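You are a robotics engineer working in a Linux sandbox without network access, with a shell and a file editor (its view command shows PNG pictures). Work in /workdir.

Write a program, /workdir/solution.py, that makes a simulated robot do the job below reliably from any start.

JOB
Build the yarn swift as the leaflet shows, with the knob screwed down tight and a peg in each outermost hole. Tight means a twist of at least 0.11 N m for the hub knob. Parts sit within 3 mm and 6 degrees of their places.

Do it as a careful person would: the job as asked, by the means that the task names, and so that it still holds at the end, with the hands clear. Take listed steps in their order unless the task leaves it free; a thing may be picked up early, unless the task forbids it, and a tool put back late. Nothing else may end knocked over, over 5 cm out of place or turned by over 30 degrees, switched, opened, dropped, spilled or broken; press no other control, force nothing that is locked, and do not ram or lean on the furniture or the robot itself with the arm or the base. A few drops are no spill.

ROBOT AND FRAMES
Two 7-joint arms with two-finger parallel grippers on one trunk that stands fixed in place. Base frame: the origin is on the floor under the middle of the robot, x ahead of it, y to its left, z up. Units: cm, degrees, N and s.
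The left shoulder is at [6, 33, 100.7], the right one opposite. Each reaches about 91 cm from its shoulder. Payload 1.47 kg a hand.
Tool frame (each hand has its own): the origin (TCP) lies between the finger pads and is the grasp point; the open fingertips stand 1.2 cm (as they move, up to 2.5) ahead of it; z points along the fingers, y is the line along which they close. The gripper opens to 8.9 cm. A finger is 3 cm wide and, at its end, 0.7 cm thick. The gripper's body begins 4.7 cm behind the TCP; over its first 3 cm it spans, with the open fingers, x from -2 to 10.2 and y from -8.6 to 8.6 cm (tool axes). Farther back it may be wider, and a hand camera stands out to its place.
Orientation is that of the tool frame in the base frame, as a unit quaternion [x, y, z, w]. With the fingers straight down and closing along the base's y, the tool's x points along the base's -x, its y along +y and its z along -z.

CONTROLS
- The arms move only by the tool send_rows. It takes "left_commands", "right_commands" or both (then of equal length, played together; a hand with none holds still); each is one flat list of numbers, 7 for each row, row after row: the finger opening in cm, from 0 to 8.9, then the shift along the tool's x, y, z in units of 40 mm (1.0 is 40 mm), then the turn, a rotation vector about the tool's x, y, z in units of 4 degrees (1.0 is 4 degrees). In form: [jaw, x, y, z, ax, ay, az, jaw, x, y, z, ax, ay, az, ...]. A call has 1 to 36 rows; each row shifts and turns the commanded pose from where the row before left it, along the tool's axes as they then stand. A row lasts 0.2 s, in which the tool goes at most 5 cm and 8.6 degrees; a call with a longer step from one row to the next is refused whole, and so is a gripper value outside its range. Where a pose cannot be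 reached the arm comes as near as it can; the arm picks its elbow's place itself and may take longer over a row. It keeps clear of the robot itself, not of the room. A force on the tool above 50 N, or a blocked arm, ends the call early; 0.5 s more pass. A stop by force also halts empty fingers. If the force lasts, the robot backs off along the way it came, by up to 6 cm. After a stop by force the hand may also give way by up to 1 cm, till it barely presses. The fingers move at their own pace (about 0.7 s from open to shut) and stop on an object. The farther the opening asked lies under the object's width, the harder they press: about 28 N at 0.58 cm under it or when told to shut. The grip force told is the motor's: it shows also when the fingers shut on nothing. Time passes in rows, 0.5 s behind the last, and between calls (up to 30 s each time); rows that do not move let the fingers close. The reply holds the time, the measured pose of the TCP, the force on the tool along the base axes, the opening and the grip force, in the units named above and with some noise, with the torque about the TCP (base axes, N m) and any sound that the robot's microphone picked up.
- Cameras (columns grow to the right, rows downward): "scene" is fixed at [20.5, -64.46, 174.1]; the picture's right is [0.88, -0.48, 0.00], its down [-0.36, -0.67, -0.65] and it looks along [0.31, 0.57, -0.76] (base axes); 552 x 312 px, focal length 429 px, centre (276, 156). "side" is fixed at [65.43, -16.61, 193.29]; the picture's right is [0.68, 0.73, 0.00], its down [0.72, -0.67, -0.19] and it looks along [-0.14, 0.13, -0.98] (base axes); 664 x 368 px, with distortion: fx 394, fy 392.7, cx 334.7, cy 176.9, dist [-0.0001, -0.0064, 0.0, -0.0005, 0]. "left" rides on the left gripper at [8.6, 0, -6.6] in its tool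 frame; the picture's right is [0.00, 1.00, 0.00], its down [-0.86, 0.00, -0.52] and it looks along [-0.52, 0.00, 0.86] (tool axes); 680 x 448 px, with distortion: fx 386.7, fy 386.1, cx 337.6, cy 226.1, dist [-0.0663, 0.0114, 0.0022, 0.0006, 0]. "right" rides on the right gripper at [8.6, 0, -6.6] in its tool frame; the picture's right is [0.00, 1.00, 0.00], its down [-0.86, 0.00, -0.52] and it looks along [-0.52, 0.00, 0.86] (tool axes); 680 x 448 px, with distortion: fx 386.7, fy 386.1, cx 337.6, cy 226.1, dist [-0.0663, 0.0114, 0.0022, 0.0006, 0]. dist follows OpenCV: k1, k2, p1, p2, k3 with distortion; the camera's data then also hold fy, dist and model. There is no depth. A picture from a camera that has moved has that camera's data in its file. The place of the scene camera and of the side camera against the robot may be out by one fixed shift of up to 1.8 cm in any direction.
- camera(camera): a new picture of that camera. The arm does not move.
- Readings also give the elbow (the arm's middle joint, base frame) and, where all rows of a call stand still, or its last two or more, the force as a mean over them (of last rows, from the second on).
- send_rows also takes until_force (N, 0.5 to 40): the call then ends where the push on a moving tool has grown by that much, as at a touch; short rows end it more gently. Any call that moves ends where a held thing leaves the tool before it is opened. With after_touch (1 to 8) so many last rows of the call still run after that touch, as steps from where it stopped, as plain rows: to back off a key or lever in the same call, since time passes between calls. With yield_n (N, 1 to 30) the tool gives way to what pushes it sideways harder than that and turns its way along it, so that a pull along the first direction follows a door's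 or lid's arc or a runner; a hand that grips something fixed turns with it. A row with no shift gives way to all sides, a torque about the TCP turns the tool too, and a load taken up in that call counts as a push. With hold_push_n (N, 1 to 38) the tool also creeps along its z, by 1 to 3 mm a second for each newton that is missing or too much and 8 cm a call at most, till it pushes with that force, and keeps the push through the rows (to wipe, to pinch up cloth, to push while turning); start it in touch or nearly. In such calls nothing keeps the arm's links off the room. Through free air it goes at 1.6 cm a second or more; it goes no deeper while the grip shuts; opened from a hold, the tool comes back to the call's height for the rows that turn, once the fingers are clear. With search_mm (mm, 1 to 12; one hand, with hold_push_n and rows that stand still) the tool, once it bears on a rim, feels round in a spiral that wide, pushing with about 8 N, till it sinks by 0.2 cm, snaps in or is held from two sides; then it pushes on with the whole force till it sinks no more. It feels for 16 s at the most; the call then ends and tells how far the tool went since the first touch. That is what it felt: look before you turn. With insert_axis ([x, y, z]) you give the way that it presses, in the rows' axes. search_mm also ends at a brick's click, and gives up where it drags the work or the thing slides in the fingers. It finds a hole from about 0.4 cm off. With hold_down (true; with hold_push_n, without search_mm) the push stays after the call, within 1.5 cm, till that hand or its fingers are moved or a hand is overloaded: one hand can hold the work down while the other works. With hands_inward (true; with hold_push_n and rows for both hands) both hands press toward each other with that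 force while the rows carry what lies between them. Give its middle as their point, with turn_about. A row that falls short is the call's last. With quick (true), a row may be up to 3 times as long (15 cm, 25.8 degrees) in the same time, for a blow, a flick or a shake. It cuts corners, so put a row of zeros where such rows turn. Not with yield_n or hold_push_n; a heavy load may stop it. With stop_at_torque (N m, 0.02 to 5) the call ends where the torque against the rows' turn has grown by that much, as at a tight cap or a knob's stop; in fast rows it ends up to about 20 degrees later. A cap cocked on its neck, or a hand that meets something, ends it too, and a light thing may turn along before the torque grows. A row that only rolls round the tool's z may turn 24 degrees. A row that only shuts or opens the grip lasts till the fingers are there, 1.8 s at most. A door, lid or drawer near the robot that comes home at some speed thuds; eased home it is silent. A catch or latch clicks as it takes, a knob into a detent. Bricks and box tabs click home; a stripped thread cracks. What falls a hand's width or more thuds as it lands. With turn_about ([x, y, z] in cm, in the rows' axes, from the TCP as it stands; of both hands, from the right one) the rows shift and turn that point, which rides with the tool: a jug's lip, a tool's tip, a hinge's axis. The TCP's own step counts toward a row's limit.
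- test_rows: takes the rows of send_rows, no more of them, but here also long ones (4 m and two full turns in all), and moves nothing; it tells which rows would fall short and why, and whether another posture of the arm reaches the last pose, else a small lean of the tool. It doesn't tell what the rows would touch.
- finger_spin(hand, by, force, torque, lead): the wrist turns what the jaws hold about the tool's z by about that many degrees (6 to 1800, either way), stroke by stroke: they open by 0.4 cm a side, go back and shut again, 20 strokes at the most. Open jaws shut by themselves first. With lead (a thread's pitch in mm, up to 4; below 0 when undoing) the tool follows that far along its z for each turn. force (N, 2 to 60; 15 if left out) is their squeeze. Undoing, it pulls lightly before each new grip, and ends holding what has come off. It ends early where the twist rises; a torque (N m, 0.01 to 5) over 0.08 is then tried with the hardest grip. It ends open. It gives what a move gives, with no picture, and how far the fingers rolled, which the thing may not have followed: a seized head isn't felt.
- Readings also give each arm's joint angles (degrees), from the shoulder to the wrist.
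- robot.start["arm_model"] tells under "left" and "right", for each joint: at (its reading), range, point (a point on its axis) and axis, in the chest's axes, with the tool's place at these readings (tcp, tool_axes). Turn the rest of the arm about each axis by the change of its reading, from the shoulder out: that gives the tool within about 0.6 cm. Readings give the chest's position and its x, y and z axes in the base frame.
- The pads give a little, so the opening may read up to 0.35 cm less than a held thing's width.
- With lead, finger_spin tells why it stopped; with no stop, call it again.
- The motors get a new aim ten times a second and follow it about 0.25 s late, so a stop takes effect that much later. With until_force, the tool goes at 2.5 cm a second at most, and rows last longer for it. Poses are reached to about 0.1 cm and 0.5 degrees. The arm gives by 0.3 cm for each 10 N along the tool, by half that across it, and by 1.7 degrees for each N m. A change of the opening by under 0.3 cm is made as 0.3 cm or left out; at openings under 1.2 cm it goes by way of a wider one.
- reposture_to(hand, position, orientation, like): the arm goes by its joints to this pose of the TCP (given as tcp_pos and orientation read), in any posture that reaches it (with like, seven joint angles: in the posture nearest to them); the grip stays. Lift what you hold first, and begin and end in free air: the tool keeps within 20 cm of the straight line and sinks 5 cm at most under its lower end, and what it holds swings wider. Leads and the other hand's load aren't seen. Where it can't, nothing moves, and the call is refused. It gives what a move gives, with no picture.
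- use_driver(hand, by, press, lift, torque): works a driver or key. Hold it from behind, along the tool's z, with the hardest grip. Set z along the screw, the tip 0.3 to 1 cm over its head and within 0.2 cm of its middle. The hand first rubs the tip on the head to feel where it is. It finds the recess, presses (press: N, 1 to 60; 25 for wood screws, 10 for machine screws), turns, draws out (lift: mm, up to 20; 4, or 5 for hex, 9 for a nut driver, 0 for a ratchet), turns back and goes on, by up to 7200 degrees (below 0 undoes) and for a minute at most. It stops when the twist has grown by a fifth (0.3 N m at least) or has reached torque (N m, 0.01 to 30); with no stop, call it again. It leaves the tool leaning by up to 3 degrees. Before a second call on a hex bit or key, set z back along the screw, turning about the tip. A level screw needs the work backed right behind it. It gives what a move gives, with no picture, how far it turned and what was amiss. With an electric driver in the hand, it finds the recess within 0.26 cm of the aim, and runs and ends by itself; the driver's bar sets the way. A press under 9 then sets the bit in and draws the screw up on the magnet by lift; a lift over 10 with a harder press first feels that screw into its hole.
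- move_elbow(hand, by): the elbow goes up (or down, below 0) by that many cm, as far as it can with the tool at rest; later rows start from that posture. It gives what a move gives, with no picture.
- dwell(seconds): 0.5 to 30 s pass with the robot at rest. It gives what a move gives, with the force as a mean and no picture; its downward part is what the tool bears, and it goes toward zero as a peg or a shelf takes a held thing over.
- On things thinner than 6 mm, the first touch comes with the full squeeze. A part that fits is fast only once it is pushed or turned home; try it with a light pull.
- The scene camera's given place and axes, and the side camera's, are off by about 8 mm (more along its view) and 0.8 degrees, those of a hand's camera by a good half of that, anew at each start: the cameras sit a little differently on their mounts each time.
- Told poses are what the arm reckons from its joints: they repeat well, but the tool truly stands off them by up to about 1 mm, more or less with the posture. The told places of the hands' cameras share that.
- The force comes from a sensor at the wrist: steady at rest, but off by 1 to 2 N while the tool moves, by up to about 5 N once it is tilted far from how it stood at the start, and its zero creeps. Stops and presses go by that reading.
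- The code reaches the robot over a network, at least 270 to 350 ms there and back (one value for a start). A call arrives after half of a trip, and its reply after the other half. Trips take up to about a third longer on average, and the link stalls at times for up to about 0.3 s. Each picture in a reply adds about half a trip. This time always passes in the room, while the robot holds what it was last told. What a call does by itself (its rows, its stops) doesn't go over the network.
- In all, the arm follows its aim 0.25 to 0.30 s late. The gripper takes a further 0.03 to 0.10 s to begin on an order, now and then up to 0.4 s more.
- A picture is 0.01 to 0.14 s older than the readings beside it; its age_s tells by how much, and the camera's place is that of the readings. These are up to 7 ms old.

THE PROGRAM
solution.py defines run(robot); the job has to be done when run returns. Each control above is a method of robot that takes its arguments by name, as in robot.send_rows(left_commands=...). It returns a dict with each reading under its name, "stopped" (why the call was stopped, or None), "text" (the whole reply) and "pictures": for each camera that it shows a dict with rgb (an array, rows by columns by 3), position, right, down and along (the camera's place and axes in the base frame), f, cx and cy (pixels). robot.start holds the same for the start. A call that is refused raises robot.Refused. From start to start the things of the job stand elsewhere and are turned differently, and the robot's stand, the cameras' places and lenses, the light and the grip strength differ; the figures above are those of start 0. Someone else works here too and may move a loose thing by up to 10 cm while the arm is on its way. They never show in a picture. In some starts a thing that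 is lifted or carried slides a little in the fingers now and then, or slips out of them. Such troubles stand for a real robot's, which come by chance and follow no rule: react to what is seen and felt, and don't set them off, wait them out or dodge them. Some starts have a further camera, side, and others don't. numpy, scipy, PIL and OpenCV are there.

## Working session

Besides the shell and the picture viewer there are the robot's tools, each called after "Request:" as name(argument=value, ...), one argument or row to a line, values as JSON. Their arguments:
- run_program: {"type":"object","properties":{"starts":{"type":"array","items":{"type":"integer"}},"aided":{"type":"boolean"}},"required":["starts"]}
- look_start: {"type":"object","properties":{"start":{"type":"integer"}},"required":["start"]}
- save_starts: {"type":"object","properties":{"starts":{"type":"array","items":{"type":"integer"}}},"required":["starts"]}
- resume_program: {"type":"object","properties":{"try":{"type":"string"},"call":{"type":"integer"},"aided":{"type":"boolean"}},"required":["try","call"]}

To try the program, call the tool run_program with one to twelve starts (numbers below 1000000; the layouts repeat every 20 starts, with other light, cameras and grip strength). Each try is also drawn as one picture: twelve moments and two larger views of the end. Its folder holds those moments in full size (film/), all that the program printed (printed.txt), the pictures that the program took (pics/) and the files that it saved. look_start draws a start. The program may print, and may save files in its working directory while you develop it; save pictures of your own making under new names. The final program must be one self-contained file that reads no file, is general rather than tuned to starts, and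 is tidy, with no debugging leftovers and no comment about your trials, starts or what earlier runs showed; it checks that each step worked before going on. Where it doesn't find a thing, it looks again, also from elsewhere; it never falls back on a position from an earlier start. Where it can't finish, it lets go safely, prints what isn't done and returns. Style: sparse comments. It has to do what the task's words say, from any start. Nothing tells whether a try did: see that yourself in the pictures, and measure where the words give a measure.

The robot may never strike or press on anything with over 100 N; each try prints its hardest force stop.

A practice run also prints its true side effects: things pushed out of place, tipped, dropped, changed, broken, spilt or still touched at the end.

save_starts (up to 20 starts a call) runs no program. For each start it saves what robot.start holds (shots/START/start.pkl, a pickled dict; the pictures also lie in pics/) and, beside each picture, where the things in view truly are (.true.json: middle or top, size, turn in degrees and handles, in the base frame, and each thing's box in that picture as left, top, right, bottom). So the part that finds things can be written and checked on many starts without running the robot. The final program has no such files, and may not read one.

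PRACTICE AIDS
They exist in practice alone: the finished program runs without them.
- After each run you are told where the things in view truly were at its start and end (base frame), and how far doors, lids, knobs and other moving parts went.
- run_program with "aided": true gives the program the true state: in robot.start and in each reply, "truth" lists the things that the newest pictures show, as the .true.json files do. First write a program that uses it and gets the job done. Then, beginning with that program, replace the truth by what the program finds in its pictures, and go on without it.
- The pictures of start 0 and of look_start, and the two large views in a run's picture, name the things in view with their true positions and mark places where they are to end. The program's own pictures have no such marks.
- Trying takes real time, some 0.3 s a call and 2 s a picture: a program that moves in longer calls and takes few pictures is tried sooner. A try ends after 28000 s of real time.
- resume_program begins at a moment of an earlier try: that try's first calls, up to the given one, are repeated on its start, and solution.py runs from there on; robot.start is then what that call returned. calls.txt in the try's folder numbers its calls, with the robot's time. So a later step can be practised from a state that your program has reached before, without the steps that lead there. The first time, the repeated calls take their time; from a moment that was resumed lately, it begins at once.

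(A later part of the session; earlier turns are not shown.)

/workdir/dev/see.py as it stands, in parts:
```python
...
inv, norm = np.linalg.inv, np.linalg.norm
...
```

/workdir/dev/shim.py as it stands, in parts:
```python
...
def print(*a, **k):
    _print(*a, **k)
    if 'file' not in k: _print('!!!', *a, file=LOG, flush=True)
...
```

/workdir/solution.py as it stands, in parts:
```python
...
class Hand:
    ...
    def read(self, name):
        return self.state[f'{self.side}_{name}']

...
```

```bash
cd /workdir
python - <<'EOF'
import numpy as np
E={64:((43.2,7.5),(156,67),[(57.4,1.2),(29.0,13.8),(49.2,21.8),(37.2,-6.8)]),
65:((33.7,9.9),(-68,23),[(39.5,-4.5),(19.4,3.8),(47.9,16.0),(27.9,24.2)]),
66:((46.4,-2.2),(125,36),[(55.3,-15.0),(33.9,-11.4),(59.0,6.9),(37.6,10.5)]),
67:((42.4,8.7),(75,-16),[(46.4,23.7),(57.3,4.4),(27.5,13.1),(38.4,-6.2)]),
68:((46.9,7.0),(173,-95),[(31.5,8.9),(48.4,22.5),(62.3,5.2),(45.5,-8.4)]),
69:((44.7,11.3),(136,-132),[(34.3,-0.2),(33.6,22.1),(55.2,22.7),(55.9,0.5)]),
70:((47.8,8.2),(-36,-124),[(56.5,21.0),(35.2,17.3),(39.1,-4.6),(60.3,-0.9)]),
71:((34.05,11.8),(162,74),[(48.9,7.2),(38.4,26.7),(19.3,16.5),(29.7,-3.1)]),
72:((47.2,0.6),(104,15),[(51.0,-14.4),(32.2,-3.5),(62.1,4.8),(43.4,15.6)]),
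73:((44.0,-3.2),(108,19),[(48.8,-17.9),(58.6,2.0),(29.4,-8.3),(39.2,11.6)]),
74:((43.0,11.9),(144,55),[(34.2,-0.8),(30.6,21.1),(51.9,24.7),(55.5,2.7)]),
75:((47.8,3.4),(-159,110),[(62.3,9.0),(53.1,-11.2),(33.3,-2.2),(42.5,18.0)])}
for s,(h,a,P) in E.items():
    holes=np.array([np.array(h)+15.5*np.array([np.cos(t),np.sin(t)]) for x in a for t in np.radians([x,x+180])])
    d=np.linalg.norm(np.array(P)[:,None]-holes,axis=2)
    print(s,'arms off square %d deg'%abs((a[0]-a[1])%180-90),'worst peg %.2f cm'%d.min(1).max(),'holes',sorted(d.argmin(1).tolist()))
EOF
cat dev/fp.py; for s in 69 72 64 67; do echo "== $s"; grep -n -E 'reposture|finger_spin' runs/040_start$s/calls.txt | awk '{printf "%s(%s,%s) ", $1,$2,substr($4,1,3)}' | sed -E 's/[0-9]+://g'; echo; done
```

```text
64 arms off square 1 deg worst peg 0.06 cm holes [0, 1, 2, 3]
65 arms off square 1 deg worst peg 0.08 cm holes [0, 1, 2, 3]
66 arms off square 1 deg worst peg 0.10 cm holes [0, 1, 2, 3]
67 arms off square 1 deg worst peg 0.13 cm holes [0, 1, 2, 3]
68 arms off square 2 deg worst peg 0.16 cm holes [0, 1, 2, 3]
69 arms off square 2 deg worst peg 0.17 cm holes [0, 1, 2, 3]
70 arms off square 2 deg worst peg 0.06 cm holes [0, 1, 2, 3]
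71 arms off square 2 deg worst peg 0.22 cm holes [0, 1, 2, 3]
72 arms off square 1 deg worst peg 0.20 cm holes [0, 1, 2, 3]
73 arms off square 1 deg worst peg 0.16 cm holes [0, 1, 2, 3]
74 arms off square 1 deg worst peg 0.17 cm holes [0, 1, 2, 3]
75 arms off square 1 deg worst peg 0.05 cm holes [0, 1, 2, 3]
"""fp.py cols scale run:call ... : sheet of the pictures of final-build tries (the last picture at or before each call)"""
import sys,glob,json,cv2,numpy as np
def pics(run):
    run=glob.glob('/workdir/runs/'+run)[0]
    calls=[int(l.split()[0]) for l in open(run+'/calls.txt') if l.split()[-1]=='camera']
    fs=[f for f in sorted(glob.glob(run+'/pics/*.png')) if '/000_' not in f]
    assert len(fs)==len(calls),(len(fs),len(calls)); return dict(zip(calls,fs))
if __name__=='__main__':
    cols,sc=int(sys.argv[1]),float(sys.argv[2]); ims=[]
    for a in sys.argv[3:]:
        run,c=a.split(':'); P=pics(run); k=max(x for x in P if x<=int(c))
        im=cv2.resize(cv2.imread(P[k]),None,fx=sc,fy=sc,interpolation=cv2.INTER_AREA); cv2.putText(im,f'{run[-2:]}:{k}',(3,14),0,.5,(0,0,255),1); ims.append(im)
        print(run,k,json.load(open(P[k][:-3]+'json'))['position'])
    while len(ims)%cols: ims.append(ims[0]*0)
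    cv2.imwrite('/workdir/v/a.jpg',np.vstack([np.hstack(ims[i:i+cols]) for i in range(0,len(ims),cols)]),[1,90])
== 69
4(7.4,rep) 9(16.4,rep) 16(27.4,rep) 23(51.6,rep) 34(69.6,rep) 41(81.3,rep) 48(109.4,rep) 66(148.8,rep) 86(191.9,rep) 106(233.9,rep) 131(289.8,rep) 154(341.8,rep) 192(436.6,rep) 208(527.7,fin) 213(596.1,fin) 219(641.9,fin) 267(732.1,rep) 316(825.9,rep) 
== 72
4(7.7,rep) 9(17.9,rep) 16(29.7,rep) 23(59.7,rep) 30(74.2,rep) 37(86.3,rep) 61(149.6,rep) 103(238.3,rep) 138(324.9,rep) 149(345.1,rep) 156(368.1,rep) 163(380.6,rep) 189(441.3,rep) 228(521.4,rep) 244(600.1,fin) 249(670.0,fin) 255(714.4,fin) 342(888.8,rep) 351(914.8,rep) 383(973.6,rep) 
== 64
4(7.7,rep) 9(16.8,rep) 16(28.6,rep) 23(56.6,rep) 41(95.7,rep) 61(140.0,rep) 103(230.2,rep) 125(277.8,rep) 164(359.6,rep) 180(451.6,fin) 185(520.6,fin) 191(565.8,fin) 220(621.6,rep) 244(665.5,rep) 251(679.1,rep) 258(689.5,rep) 325(838.3,rep) 351(887.8,rep) 
== 67
4(8.0,rep) 9(16.9,rep) 16(28.4,rep) 55(125.9,rep) 99(211.9,rep) 121(261.4,rep) 163(342.7,rep) 180(440.6,fin) 185(507.6,fin) 191(552.3,fin) 249(659.3,rep) 275(707.5,rep) 284(734.9,rep) 291(747.3,rep) 298(761.2,rep) 305(772.2,rep) 333(825.7,rep) 
```

View /workdir/runs/040_start69/film.png

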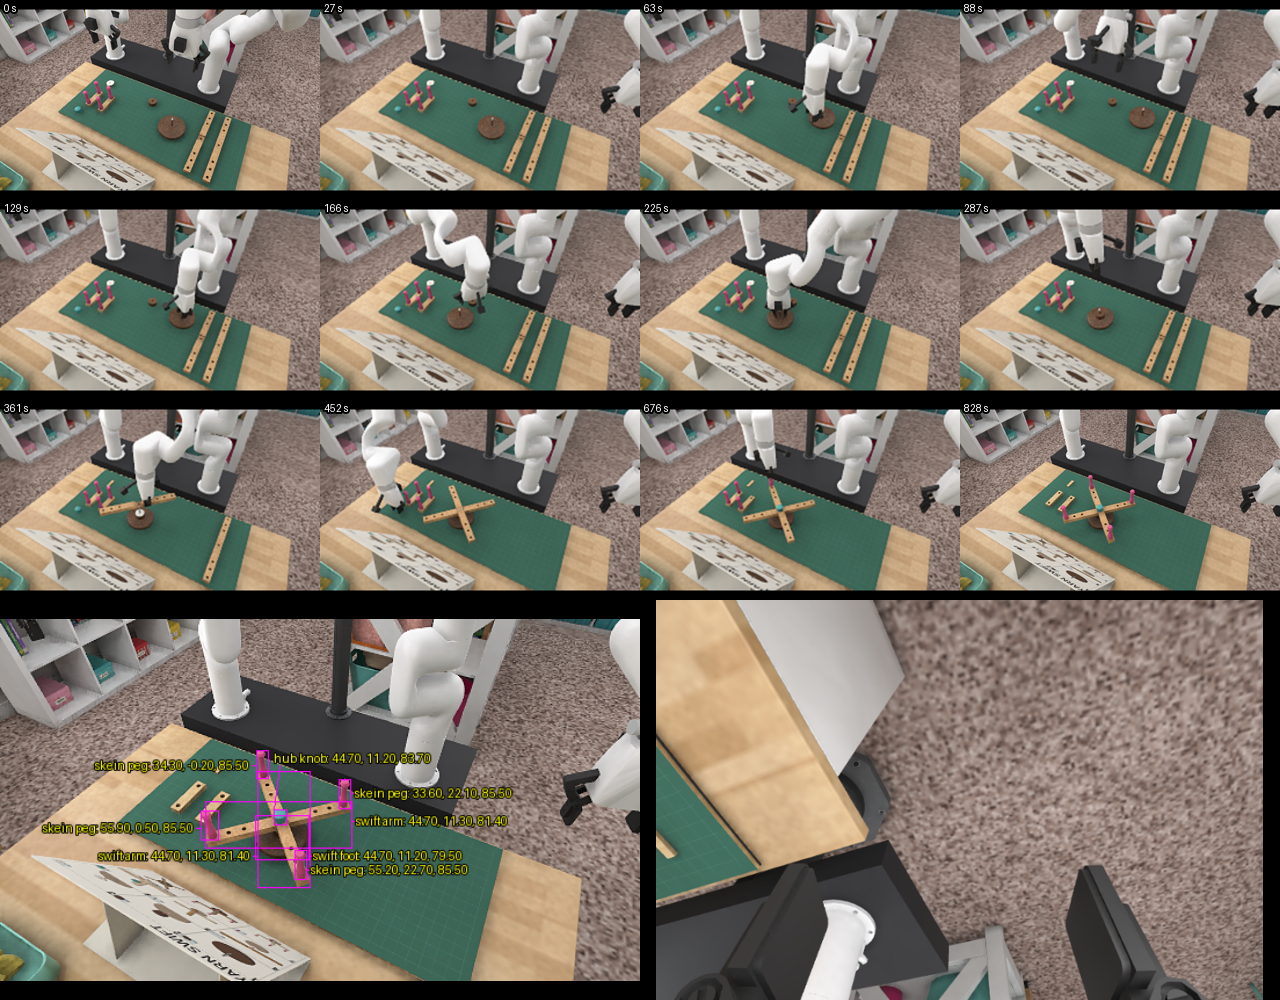

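```bash
cd /workdir; awk '$1>=118 && $1<=176 && $NF=="camera"{printf "%s ",$1}' runs/040_start72/calls.txt; echo; awk '$1>=262 && $1<=320 && $NF=="camera"{printf "%s ",$1}' runs/040_start67/calls.txt; echo; python dev/fp.py 4 0.5 040_start72:137 040_start72:141 040_start72:131 040_start72:127 040_start72:171 040_start72:177 040_start72:182 040_start72:186 040_start67:274 040_start67:280 040_start67:283 040_start67:310 | cut -c1-120
```

```text
119 123 125 129 141 143 145 147 152 154 159 161 166 168 170 172 
263 265 267 269 273 282 287 294 296 301 303 308 310 312 314 319 
040_start72 129 [52.76, -5.19, 92.16]
040_start72 141 [47.37, 1.39, 121.49]
040_start72 129 [52.76, -5.19, 92.16]
040_start72 125 [52.75, -5.24, 91.88]
040_start72 170 [42.2, -45.04, 93.44]
040_start72 177 [38.67, -40.7, 87.64]
040_start72 181 [52.75, -5.23, 92.52]
040_start72 181 [52.75, -5.23, 92.52]
040_start67 273 [42.37, 8.98, 121.49]
040_start67 273 [42.37, 8.98, 121.49]
040_start67 282 [42.39, 8.57, 121.47]
040_start67 310 [59.92, -5.33, 120.96]
```

View /workdir/v/a.jpg

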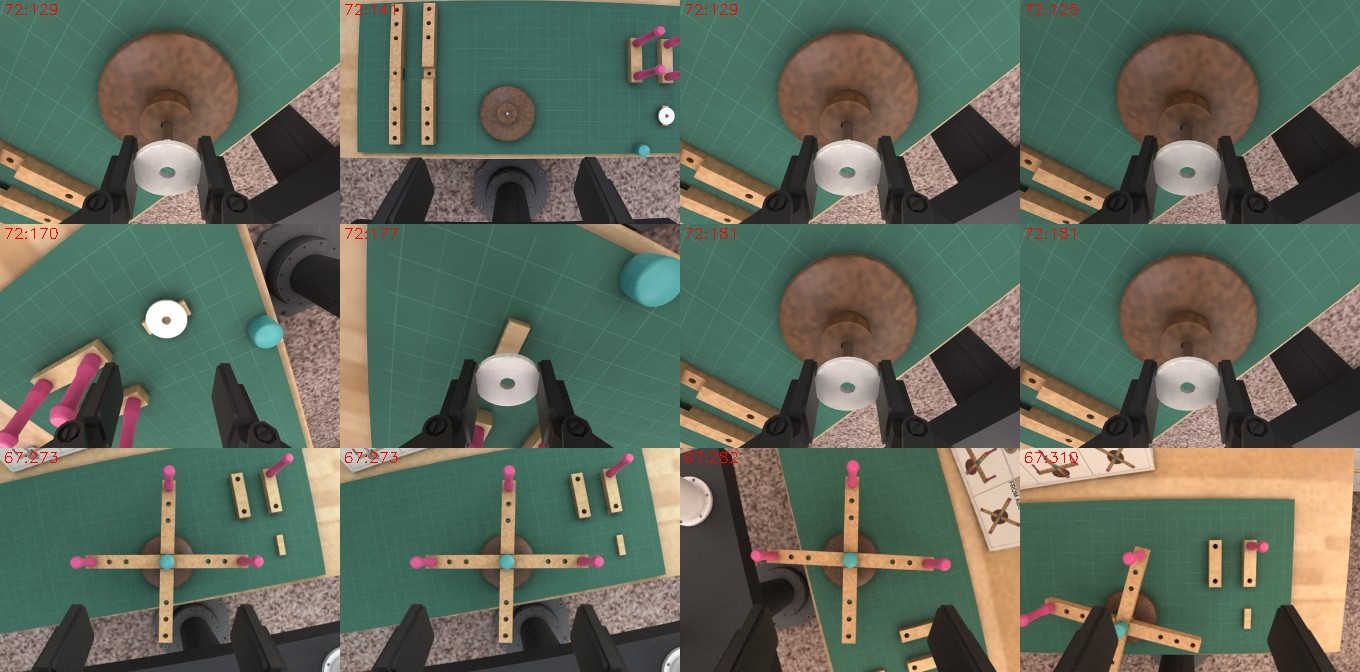

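```bash
cd /workdir && cmp solution.py old/final_v5.py && echo same && wc -l solution.py && grep -nE "open\(|truth|pickle|imwrite|\.save\(|start ?[0-9]" solution.py; python -c "import ast;ast.parse(open('solution.py').read());print('ok')"; grep -nE "^\s*#|  # " solution.py | head -100
```

```text
same
1316 solution.py
ok
23:# Geometry
89:# The parts
136:# Seeing
372:# Moving
525:# The job
566:    # What stands where
648:    # Getting about
720:    # Picking up
808:            # The fingers ride up over a flat part on the bare mat unless they start in touch with the mat.
841:            # Its outline is lost against the foot, but its hole tells whether it has moved.
914:    # The foot
991:    # Looking at the work
1055:            # It does not show against the foot, so the fingers feel for it.
1065:    # Putting on
1160:    # The pegs
1231:            # A pin that slips in as the hand eases off is pushed on: pulled back, it would jam and lift the work.
1271:    # The whole
```

Request:
run_program(
  starts=[76,77,78,79,80,81,82,83,84,85,86,87],
)

```text
start 76: the program ran to its end; ended at 771 s after 309 calls; force stops 0; side effects: none; picture: runs/041_start76/film.png
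truly, at the start (base frame, cm): swift foot middle [52.2, 14.3, 79.5], turned -133.0 degrees; hub spacer middle [39.9, -30.8, 76.4], turned -120.0 degrees; slip washer middle [41.3, -21.6, 76.3], turned 89.0 degrees; swift arm middle [52.0, 36.3, 76.2], turned 179.0 degrees; swift arm middle [52.1, 44.3, 76.2], turned 179.0 degrees; skein peg middle [50.9, -13.7, 80.1], turned 89.0 degrees; skein peg middle [58.9, -13.8, 80.1], turned 89.0 degrees; skein peg middle [50.8, -21.7, 80.1], turned 89.0 degrees; skein peg middle [58.8, -21.8, 80.1], turned 89.0 degrees; hub knob middle [60.8, -8.1, 76.5], turned -117.0 degrees; swift project board middle [51.2, 11.3, 75.4], turned -91.0 degrees; yarn swift leaflet middle [86.7, 10.0, 87.3], turned -99.0 degrees
truly, at the end (base frame, cm): swift foot middle [43.2, 7.7, 79.5], turned -149.0 degrees; hub spacer middle [43.1, 7.7, 79.0], turned -83.0 degrees; slip washer middle [43.2, 7.8, 80.3], turned 55.0 degrees; swift arm middle [43.2, 7.8, 81.4], turned -100.0 degrees; swift arm middle [43.2, 7.8, 81.4], turned 169.0 degrees; skein peg middle [46.0, 23.0, 85.5], turned -141.0 degrees; skein peg middle [58.4, 4.7, 85.5], turned 118.0 degrees; skein peg middle [28.0, 10.9, 85.5], turned -168.0 degrees; skein peg middle [40.4, -7.5, 85.5], turned 29.0 degrees; hub knob middle [43.2, 7.7, 83.7], turned -91.0 degrees
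The yarn swift is built.

start 77: the program ran to its end; ended at 768 s after 293 calls; force stops 0; side effects: none; picture: runs/041_start77/film.png
truly, at the start (base frame, cm): swift foot middle [49.0, -7.0, 79.5], turned 159.0 degrees; hub spacer middle [56.0, -42.0, 76.4], turned 65.0 degrees; slip washer middle [37.2, -33.3, 76.3], turned 90.0 degrees; swift arm middle [45.5, 22.6, 76.2], turned 167.0 degrees; swift arm middle [47.0, 32.7, 76.2], turned -180.0 degrees; skein peg middle [46.7, -25.3, 80.1], turned 90.0 degrees; skein peg middle [54.7, -25.3, 80.1], turned 90.0 degrees; skein peg middle [46.7, -33.3, 80.1], turned 90.0 degrees; skein peg middle [54.7, -33.3, 80.1], turned 90.0 degrees; hub knob middle [62.5, -12.3, 76.5], turned 63.0 degrees; swift project board middle [46.6, -0.3, 75.4], turned -90.0 degrees; yarn swift leaflet middle [79.0, -4.1, 87.3], turned -90.0 degrees
truly, at the end (base frame, cm): swift foot middle [45.3, -3.6, 79.5], turned 152.0 degrees; hub spacer middle [45.3, -3.6, 79.0], turned 100.0 degrees; slip washer middle [45.3, -3.6, 80.3], turned -170.0 degrees; swift arm middle [45.3, -3.6, 81.4], turned 138.0 degrees; swift arm middle [45.3, -3.6, 81.4], turned -130.0 degrees; skein peg middle [33.7, 6.7, 85.5], turned 134.0 degrees; skein peg middle [56.9, -13.9, 85.5], turned 143.0 degrees; skein peg middle [55.4, 8.3, 85.5], turned -115.0 degrees; skein peg middle [35.4, -15.4, 85.5], turned 35.0 degrees; hub knob middle [45.3, -3.6, 83.7], turned 2.0 degrees
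The yarn swift is built.

start 78: the program ran to its end; ended at 770 s after 310 calls; force stops 0; side effects: none; picture: runs/041_start78/film.png
truly, at the start (base frame, cm): swift foot middle [58.4, 10.8, 79.5], turned -180.0 degrees; hub spacer middle [40.1, -9.8, 76.4], turned 103.0 degrees; slip washer middle [35.9, -19.2, 76.3], turned 90.0 degrees; swift arm middle [44.5, 28.9, 76.2], turned -161.0 degrees; swift arm middle [46.4, 46.7, 76.2], turned 180.0 degrees; skein peg middle [45.5, -11.3, 80.1], turned 90.0 degrees; skein peg middle [53.5, -11.4, 80.1], turned 90.0 degrees; skein peg middle [45.4, -19.3, 80.1], turned 90.0 degrees; skein peg middle [53.4, -19.4, 80.1], turned 90.0 degrees; hub knob middle [62.4, 0.7, 76.5], turned 10.0 degrees; swift project board middle [45.7, 13.7, 75.4], turned -90.0 degrees
truly, at the end (base frame, cm): swift foot middle [39.1, 10.0, 79.5], turned 164.0 degrees; hub spacer middle [39.1, 9.9, 79.0], turned 148.0 degrees; slip washer middle [39.1, 9.9, 80.3], turned 136.0 degrees; swift arm middle [39.2, 9.9, 81.4], turned 109.0 degrees; swift arm middle [39.2, 9.9, 81.4], turned 20.0 degrees; skein peg middle [44.2, -4.7, 85.5], turned 53.0 degrees; skein peg middle [24.6, 4.6, 85.5], turned -29.0 degrees; skein peg middle [53.7, 15.3, 85.5], turned 99.0 degrees; skein peg middle [34.1, 24.6, 85.5], turned 128.0 degrees; hub knob middle [39.1, 10.0, 83.7], turned 29.0 degrees
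The yarn swift is built.

start 79: the program ran to its end; ended at 771 s after 308 calls; force stops 0; side effects: none; picture: runs/041_start79/film.png
truly, at the start (base frame, cm): swift foot middle [48.7, 11.3, 79.5], turned -34.0 degrees; hub spacer middle [59.7, -32.5, 76.4], turned 4.0 degrees; slip washer middle [41.8, -25.7, 76.3], turned 91.0 degrees; swift arm middle [52.5, 28.3, 76.2], turned -16.0 degrees; swift arm middle [50.8, 40.4, 76.2], turned -179.0 degrees; skein peg middle [51.2, -17.6, 80.1], turned 91.0 degrees; skein peg middle [59.2, -17.5, 80.1], turned 91.0 degrees; skein peg middle [51.3, -25.6, 80.1], turned 91.0 degrees; skein peg middle [59.3, -25.5, 80.1], turned 91.0 degrees; hub knob middle [34.2, -9.8, 76.5], turned -161.0 degrees; swift project board middle [50.8, 7.4, 75.4], turned -89.0 degrees
truly, at the end (base frame, cm): swift foot middle [43.8, 5.1, 79.5], turned -47.0 degrees; hub spacer middle [43.9, 5.1, 79.0], turned 46.0 degrees; slip washer middle [43.8, 5.1, 80.3], turned 64.0 degrees; swift arm middle [43.9, 5.1, 81.4], turned -163.0 degrees; swift arm middle [43.9, 5.1, 81.4], turned 106.0 degrees; skein peg middle [29.1, 0.4, 85.5], turned -3.0 degrees; skein peg middle [58.7, 9.7, 85.5], turned 28.0 degrees; skein peg middle [48.2, -9.9, 85.5], turned 52.0 degrees; skein peg middle [39.6, 20.0, 85.5], turned 70.0 degrees; hub knob middle [43.8, 5.1, 83.7], turned -139.0 degrees
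The yarn swift is built.

start 80: the program ran to its end; ended at 1302 s after 620 calls; force stops 0; side effects: none; picture: runs/041_start80/film.png
truly, at the start (base frame, cm): swift foot middle [57.8, 19.4, 79.5], turned -76.0 degrees; hub spacer middle [63.2, -34.9, 76.4], turned -149.0 degrees; slip washer middle [47.0, -27.0, 76.3], turned 90.0 degrees; swift arm middle [57.0, 31.0, 76.2], turned -180.0 degrees; swift arm middle [57.0, 39.0, 76.2], turned -180.0 degrees; skein peg middle [56.5, -19.0, 80.1], turned 90.0 degrees; skein peg middle [64.5, -19.0, 80.1], turned 90.0 degrees; skein peg middle [56.5, -27.0, 80.1], turned 90.0 degrees; skein peg middle [64.5, -27.0, 80.1], turned 90.0 degrees; hub knob middle [42.0, -19.0, 76.5], turned 88.0 degrees; swift project board middle [56.5, 6.0, 75.4], turned -90.0 degrees
truly, at the end (base frame, cm): swift foot middle [48.9, 2.2, 79.5], turned -105.0 degrees; hub spacer middle [48.9, 2.2, 79.0], turned -120.0 degrees; slip washer middle [48.9, 2.2, 80.3], turned 52.0 degrees; swift arm middle [49.0, 2.2, 81.4], turned 17.0 degrees; swift arm middle [49.0, 2.2, 81.4], turned -74.0 degrees; skein peg middle [34.1, -2.4, 85.5], turned -17.0 degrees; skein peg middle [56.2, -24.5, 76.3], turned 106.0 degrees; skein peg middle [63.7, 6.8, 85.5], turned 31.0 degrees; skein peg middle [53.2, -12.7, 85.5], turned 66.0 degrees; hub knob middle [48.9, 2.2, 83.7], turned 105.0 degrees
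Trying to put in peg 2: the peg does not go into its hole
Trying to put in peg 4: the fingers met something on the way to the peg
Trying to put in peg 4: the fingers met something on the way to the peg
Trying to put in peg 4: the fingers met something on the way to the peg
Trying to put in peg 4: the fingers met something on the way to the peg
Trying to put in peg 4: the fingers met something on the way to the peg
Trying to put in peg 4: the fingers met something on the way to the peg
Trying to put in peg 4: the fingers met something on the way to the peg
Not done: put in peg 4

start 81: the program ran to its end; ended at 835 s after 334 calls; force stops 0; side effects: none; picture: runs/041_start81/film.png
truly, at the start (base frame, cm): swift foot middle [40.1, 9.8, 79.5], turned -134.0 degrees; hub spacer middle [43.8, -20.9, 76.4], turned 132.0 degrees; slip washer middle [35.9, -13.0, 76.3], turned 90.0 degrees; swift arm middle [43.7, 42.0, 76.2], turned -1.0 degrees; swift arm middle [45.8, 53.0, 76.2], turned -180.0 degrees; skein peg middle [45.3, -5.0, 80.1], turned 90.0 degrees; skein peg middle [53.3, -5.0, 80.1], turned 90.0 degrees; skein peg middle [45.4, -13.0, 80.1], turned 90.0 degrees; skein peg middle [53.4, -13.0, 80.1], turned 90.0 degrees; hub knob middle [49.4, 30.9, 76.5], turned -163.0 degrees; swift project board middle [45.3, 20.0, 75.4], turned -90.0 degrees
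truly, at the end (base frame, cm): swift foot middle [37.0, 14.0, 79.5], turned -141.0 degrees; hub spacer middle [37.0, 14.0, 79.0], turned 165.0 degrees; slip washer middle [37.0, 14.0, 80.3], turned 165.0 degrees; swift arm middle [37.0, 14.1, 81.4], turned 71.0 degrees; swift arm middle [37.0, 14.1, 81.4], turned 159.0 degrees; skein peg middle [42.2, 28.7, 85.5], turned -168.0 degrees; skein peg middle [51.5, 8.6, 85.5], turned 109.0 degrees; skein peg middle [22.5, 19.5, 85.5], turned -127.0 degrees; skein peg middle [31.9, -0.5, 85.5], turned 31.0 degrees; hub knob middle [37.0, 14.0, 83.7], turned 162.0 degrees
Trying to put on the arm with the notch up: the fingers did not close on the arm with the notch up
The yarn swift is built.

start 82: the program ran to its end; ended at 718 s after 296 calls; force stops 0; side effects: none; picture: runs/041_start82/film.png
truly, at the start (base frame, cm): swift foot middle [34.2, 3.3, 79.5], turned -32.0 degrees; hub spacer middle [54.2, 2.7, 76.4], turned -136.0 degrees; slip washer middle [35.8, -30.3, 76.3], turned 90.0 degrees; swift arm middle [46.2, 17.8, 76.2], turned 175.0 degrees; swift arm middle [45.4, 35.8, 76.2], turned -180.0 degrees; skein peg middle [45.2, -22.2, 80.1], turned 90.0 degrees; skein peg middle [53.2, -22.1, 80.1], turned 90.0 degrees; skein peg middle [45.3, -30.2, 80.1], turned 90.0 degrees; skein peg middle [53.3, -30.1, 80.1], turned 90.0 degrees; hub knob middle [36.2, -15.6, 76.5], turned -53.0 degrees; swift project board middle [45.1, 2.8, 75.4], turned -90.0 degrees; yarn swift leaflet middle [81.0, -2.5, 87.3], turned -88.0 degrees
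truly, at the end (base frame, cm): swift foot middle [38.5, 3.5, 79.5], turned -38.0 degrees; hub spacer middle [38.5, 3.4, 79.0], turned -127.0 degrees; slip washer middle [38.5, 3.5, 80.3], turned 67.0 degrees; swift arm middle [38.6, 3.5, 81.4], turned 111.0 degrees; swift arm middle [38.6, 3.5, 81.4], turned 23.0 degrees; skein peg middle [44.3, -11.0, 85.5], turned 92.0 degrees; skein peg middle [52.9, 9.4, 85.5], turned 2.0 degrees; skein peg middle [24.3, -2.5, 85.5], turned -7.0 degrees; skein peg middle [33.0, 17.9, 85.5], turned 135.0 degrees; hub knob middle [38.5, 3.5, 83.7], turned -28.0 degrees
The yarn swift is built.

start 83: the program ran to its end; ended at 762 s after 303 calls; force stops 0; side effects: none; picture: runs/041_start83/film.png
truly, at the start (base frame, cm): swift foot middle [47.7, 14.0, 79.5], turned 9.0 degrees; hub spacer middle [28.3, 19.2, 76.4], turned 84.0 degrees; slip washer middle [31.9, -20.4, 76.3], turned 91.0 degrees; swift arm middle [41.2, 37.8, 76.2], turned -179.0 degrees; swift arm middle [41.1, 45.8, 76.2], turned -179.0 degrees; skein peg middle [41.3, -12.2, 80.1], turned 91.0 degrees; skein peg middle [49.3, -12.1, 80.1], turned 91.0 degrees; skein peg middle [41.4, -20.2, 80.1], turned 91.0 degrees; skein peg middle [49.4, -20.1, 80.1], turned 91.0 degrees; hub knob middle [23.3, -4.3, 76.5], turned 74.0 degrees; swift project board middle [41.0, 12.8, 75.4], turned -89.0 degrees; yarn swift leaflet middle [74.8, 5.8, 87.3], turned -92.0 degrees
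truly, at the end (base frame, cm): swift foot middle [38.9, 10.3, 79.5], turned -12.0 degrees; hub spacer middle [38.9, 10.3, 79.0], turned 58.0 degrees; slip washer middle [38.9, 10.2, 80.3], turned 133.0 degrees; swift arm middle [39.0, 10.3, 81.4], turned 137.0 degrees; swift arm middle [39.0, 10.3, 81.4], turned 48.0 degrees; skein peg middle [28.7, -1.3, 85.5], turned 174.0 degrees; skein peg middle [50.3, -0.2, 85.5], turned 108.0 degrees; skein peg middle [49.3, 21.9, 85.5], turned 128.0 degrees; skein peg middle [27.6, 20.8, 85.5], turned 127.0 degrees; hub knob middle [38.9, 10.3, 83.7], turned -10.0 degrees
The yarn swift is built.

start 84: the program ran to its end; ended at 793 s after 308 calls; force stops 0; side effects: none; picture: runs/041_start84/film.png
truly, at the start (base frame, cm): swift foot middle [45.0, 20.5, 79.5], turned -20.0 degrees; hub spacer middle [66.6, 5.5, 76.4], turned -97.0 degrees; slip washer middle [41.6, -20.0, 76.3], turned 90.0 degrees; swift arm middle [51.1, 38.1, 76.2], turned -180.0 degrees; swift arm middle [51.1, 46.1, 76.2], turned -180.0 degrees; skein peg middle [51.0, -11.9, 80.1], turned 90.0 degrees; skein peg middle [59.0, -11.8, 80.1], turned 90.0 degrees; skein peg middle [51.1, -19.9, 80.1], turned 90.0 degrees; skein peg middle [59.1, -19.8, 80.1], turned 90.0 degrees; hub knob middle [65.2, -11.1, 76.5], turned 142.0 degrees; swift project board middle [50.8, 13.1, 75.4], turned -90.0 degrees
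truly, at the end (base frame, cm): swift foot middle [42.6, 8.3, 79.5], turned -34.0 degrees; hub spacer middle [42.6, 8.2, 79.0], turned -82.0 degrees; slip washer middle [42.6, 8.3, 80.3], turned 52.0 degrees; swift arm middle [42.6, 8.3, 81.4], turned 168.0 degrees; swift arm middle [42.6, 8.3, 81.4], turned -101.0 degrees; skein peg middle [57.8, 5.0, 85.5], turned 143.0 degrees; skein peg middle [27.5, 11.6, 85.5], turned 153.0 degrees; skein peg middle [45.7, 23.5, 85.5], turned -152.0 degrees; skein peg middle [39.6, -6.9, 85.5], turned 29.0 degrees; hub knob middle [42.6, 8.3, 83.7], turned 179.0 degrees
The yarn swift is built.

start 85: the program ran to its end; ended at 763 s after 287 calls; force stops 0; side effects: none; picture: runs/041_start85/film.png
truly, at the start (base frame, cm): swift foot middle [29.6, 10.3, 79.5], turned 95.0 degrees; hub spacer middle [31.4, -7.9, 76.4], turned -174.0 degrees; slip washer middle [31.9, -30.4, 76.3], turned 90.0 degrees; swift arm middle [38.7, 26.2, 76.2], turned 13.0 degrees; swift arm middle [41.7, 35.6, 76.2], turned -180.0 degrees; skein peg middle [41.3, -22.4, 80.1], turned 90.0 degrees; skein peg middle [49.3, -22.4, 80.1], turned 90.0 degrees; skein peg middle [41.4, -30.4, 80.1], turned 90.0 degrees; skein peg middle [49.4, -30.4, 80.1], turned 90.0 degrees; hub knob middle [46.6, -37.0, 76.5], turned -55.0 degrees; swift project board middle [41.3, 2.6, 75.4], turned -90.0 degrees; yarn swift leaflet middle [76.2, -5.3, 87.3], turned -82.0 degrees
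truly, at the end (base frame, cm): swift foot middle [34.0, 9.7, 79.5], turned 86.0 degrees; hub spacer middle [34.1, 9.7, 79.0], turned -145.0 degrees; slip washer middle [34.0, 9.7, 80.3], turned 143.0 degrees; swift arm middle [34.1, 9.7, 81.4], turned -68.0 degrees; swift arm middle [34.1, 9.7, 81.4], turned 23.0 degrees; skein peg middle [39.8, -4.7, 85.5], turned 73.0 degrees; skein peg middle [19.9, 3.6, 85.5], turned -12.0 degrees; skein peg middle [48.4, 15.8, 85.5], turned -2.0 degrees; skein peg middle [28.4, 24.1, 85.5], turned 147.0 degrees; hub knob middle [34.0, 9.7, 83.7], turned 7.0 degrees
The yarn swift is built.

start 86: the program ran to its end; ended at 1208 s after 531 calls; force stops 0; side effects: none; picture: runs/041_start86/film.png
truly, at the start (base frame, cm): swift foot middle [52.4, -4.9, 79.5], turned -87.0 degrees; hub spacer middle [50.5, -37.4, 76.4], turned -102.0 degrees; slip washer middle [41.6, -32.3, 76.3], turned 90.0 degrees; swift arm middle [51.7, 25.7, 76.2], turned 180.0 degrees; swift arm middle [51.7, 33.7, 76.2], turned 180.0 degrees; skein peg middle [51.1, -24.3, 80.1], turned 90.0 degrees; skein peg middle [59.1, -24.3, 80.1], turned 90.0 degrees; skein peg middle [51.1, -32.3, 80.1], turned 90.0 degrees; skein peg middle [59.1, -32.3, 80.1], turned 90.0 degrees; hub knob middle [38.8, 9.5, 76.5], turned -130.0 degrees; swift project board middle [51.1, 0.7, 75.4], turned -90.0 degrees
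truly, at the end (base frame, cm): swift foot middle [47.8, -1.5, 79.5], turned -83.0 degrees; hub spacer middle [47.8, -1.5, 79.0], turned -58.0 degrees; slip washer middle [47.8, -1.5, 80.3], turned 149.0 degrees; swift arm middle [47.9, -1.5, 81.4], turned 128.0 degrees; swift arm middle [47.9, -1.5, 81.4], turned 40.0 degrees; skein peg middle [35.9, -11.4, 85.5], turned -18.0 degrees; skein peg middle [57.5, -13.6, 85.5], turned 72.0 degrees; skein peg middle [59.8, 8.5, 85.5], turned -6.0 degrees; skein peg middle [38.3, 10.7, 85.5], turned 103.0 degrees; hub knob middle [47.8, -1.5, 83.7], turned -146.0 degrees
Trying to put on the washer: the washer does not go onto the post
Trying to put on the washer: the washer is not where it was
Trying to put on the washer: the fingers did not close on the washer
Trying to put on the washer: the washer slipped out of the fingers
Trying to put on the arm with the notch up: the fingers did not close on the arm with the notch up
Trying to put on the arm with the notch up: the arm with the notch up slipped out of the fingers
The yarn swift is built.

start 87: the program ran to its end; ended at 783 s after 316 calls; force stops 0; side effects: none; picture: runs/041_start87/film.png
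truly, at the start (base frame, cm): swift foot middle [58.0, -0.6, 79.5], turned -9.0 degrees; hub spacer middle [38.1, 20.5, 76.4], turned 167.0 degrees; slip washer middle [41.7, -19.5, 76.3], turned 91.0 degrees; swift arm middle [49.2, 30.4, 76.2], turned -14.0 degrees; swift arm middle [50.8, 46.6, 76.2], turned -179.0 degrees; skein peg middle [51.1, -11.4, 80.1], turned 91.0 degrees; skein peg middle [59.1, -11.3, 80.1], turned 91.0 degrees; skein peg middle [51.2, -19.4, 80.1], turned 91.0 degrees; skein peg middle [59.2, -19.3, 80.1], turned 91.0 degrees; hub knob middle [54.2, -23.8, 76.5], turned 149.0 degrees; swift project board middle [50.8, 13.6, 75.4], turned -89.0 degrees; yarn swift leaflet middle [83.9, 24.6, 87.3], turned -83.0 degrees
truly, at the end (base frame, cm): swift foot middle [43.3, 9.3, 79.5], turned -13.0 degrees; hub spacer middle [43.3, 9.3, 79.0], turned 153.0 degrees; slip washer middle [43.3, 9.3, 80.3], turned 55.0 degrees; swift arm middle [43.4, 9.4, 81.4], turned 81.0 degrees; swift arm middle [43.4, 9.4, 81.4], turned -11.0 degrees; skein peg middle [45.9, 24.7, 85.5], turned -118.0 degrees; skein peg middle [58.6, 6.5, 85.5], turned 125.0 degrees; skein peg middle [28.1, 12.3, 85.5], turned -115.0 degrees; skein peg middle [40.8, -5.9, 85.5], turned 31.0 degrees; hub knob middle [43.3, 9.3, 83.7], turned -160.0 degrees
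The yarn swift is built.
```

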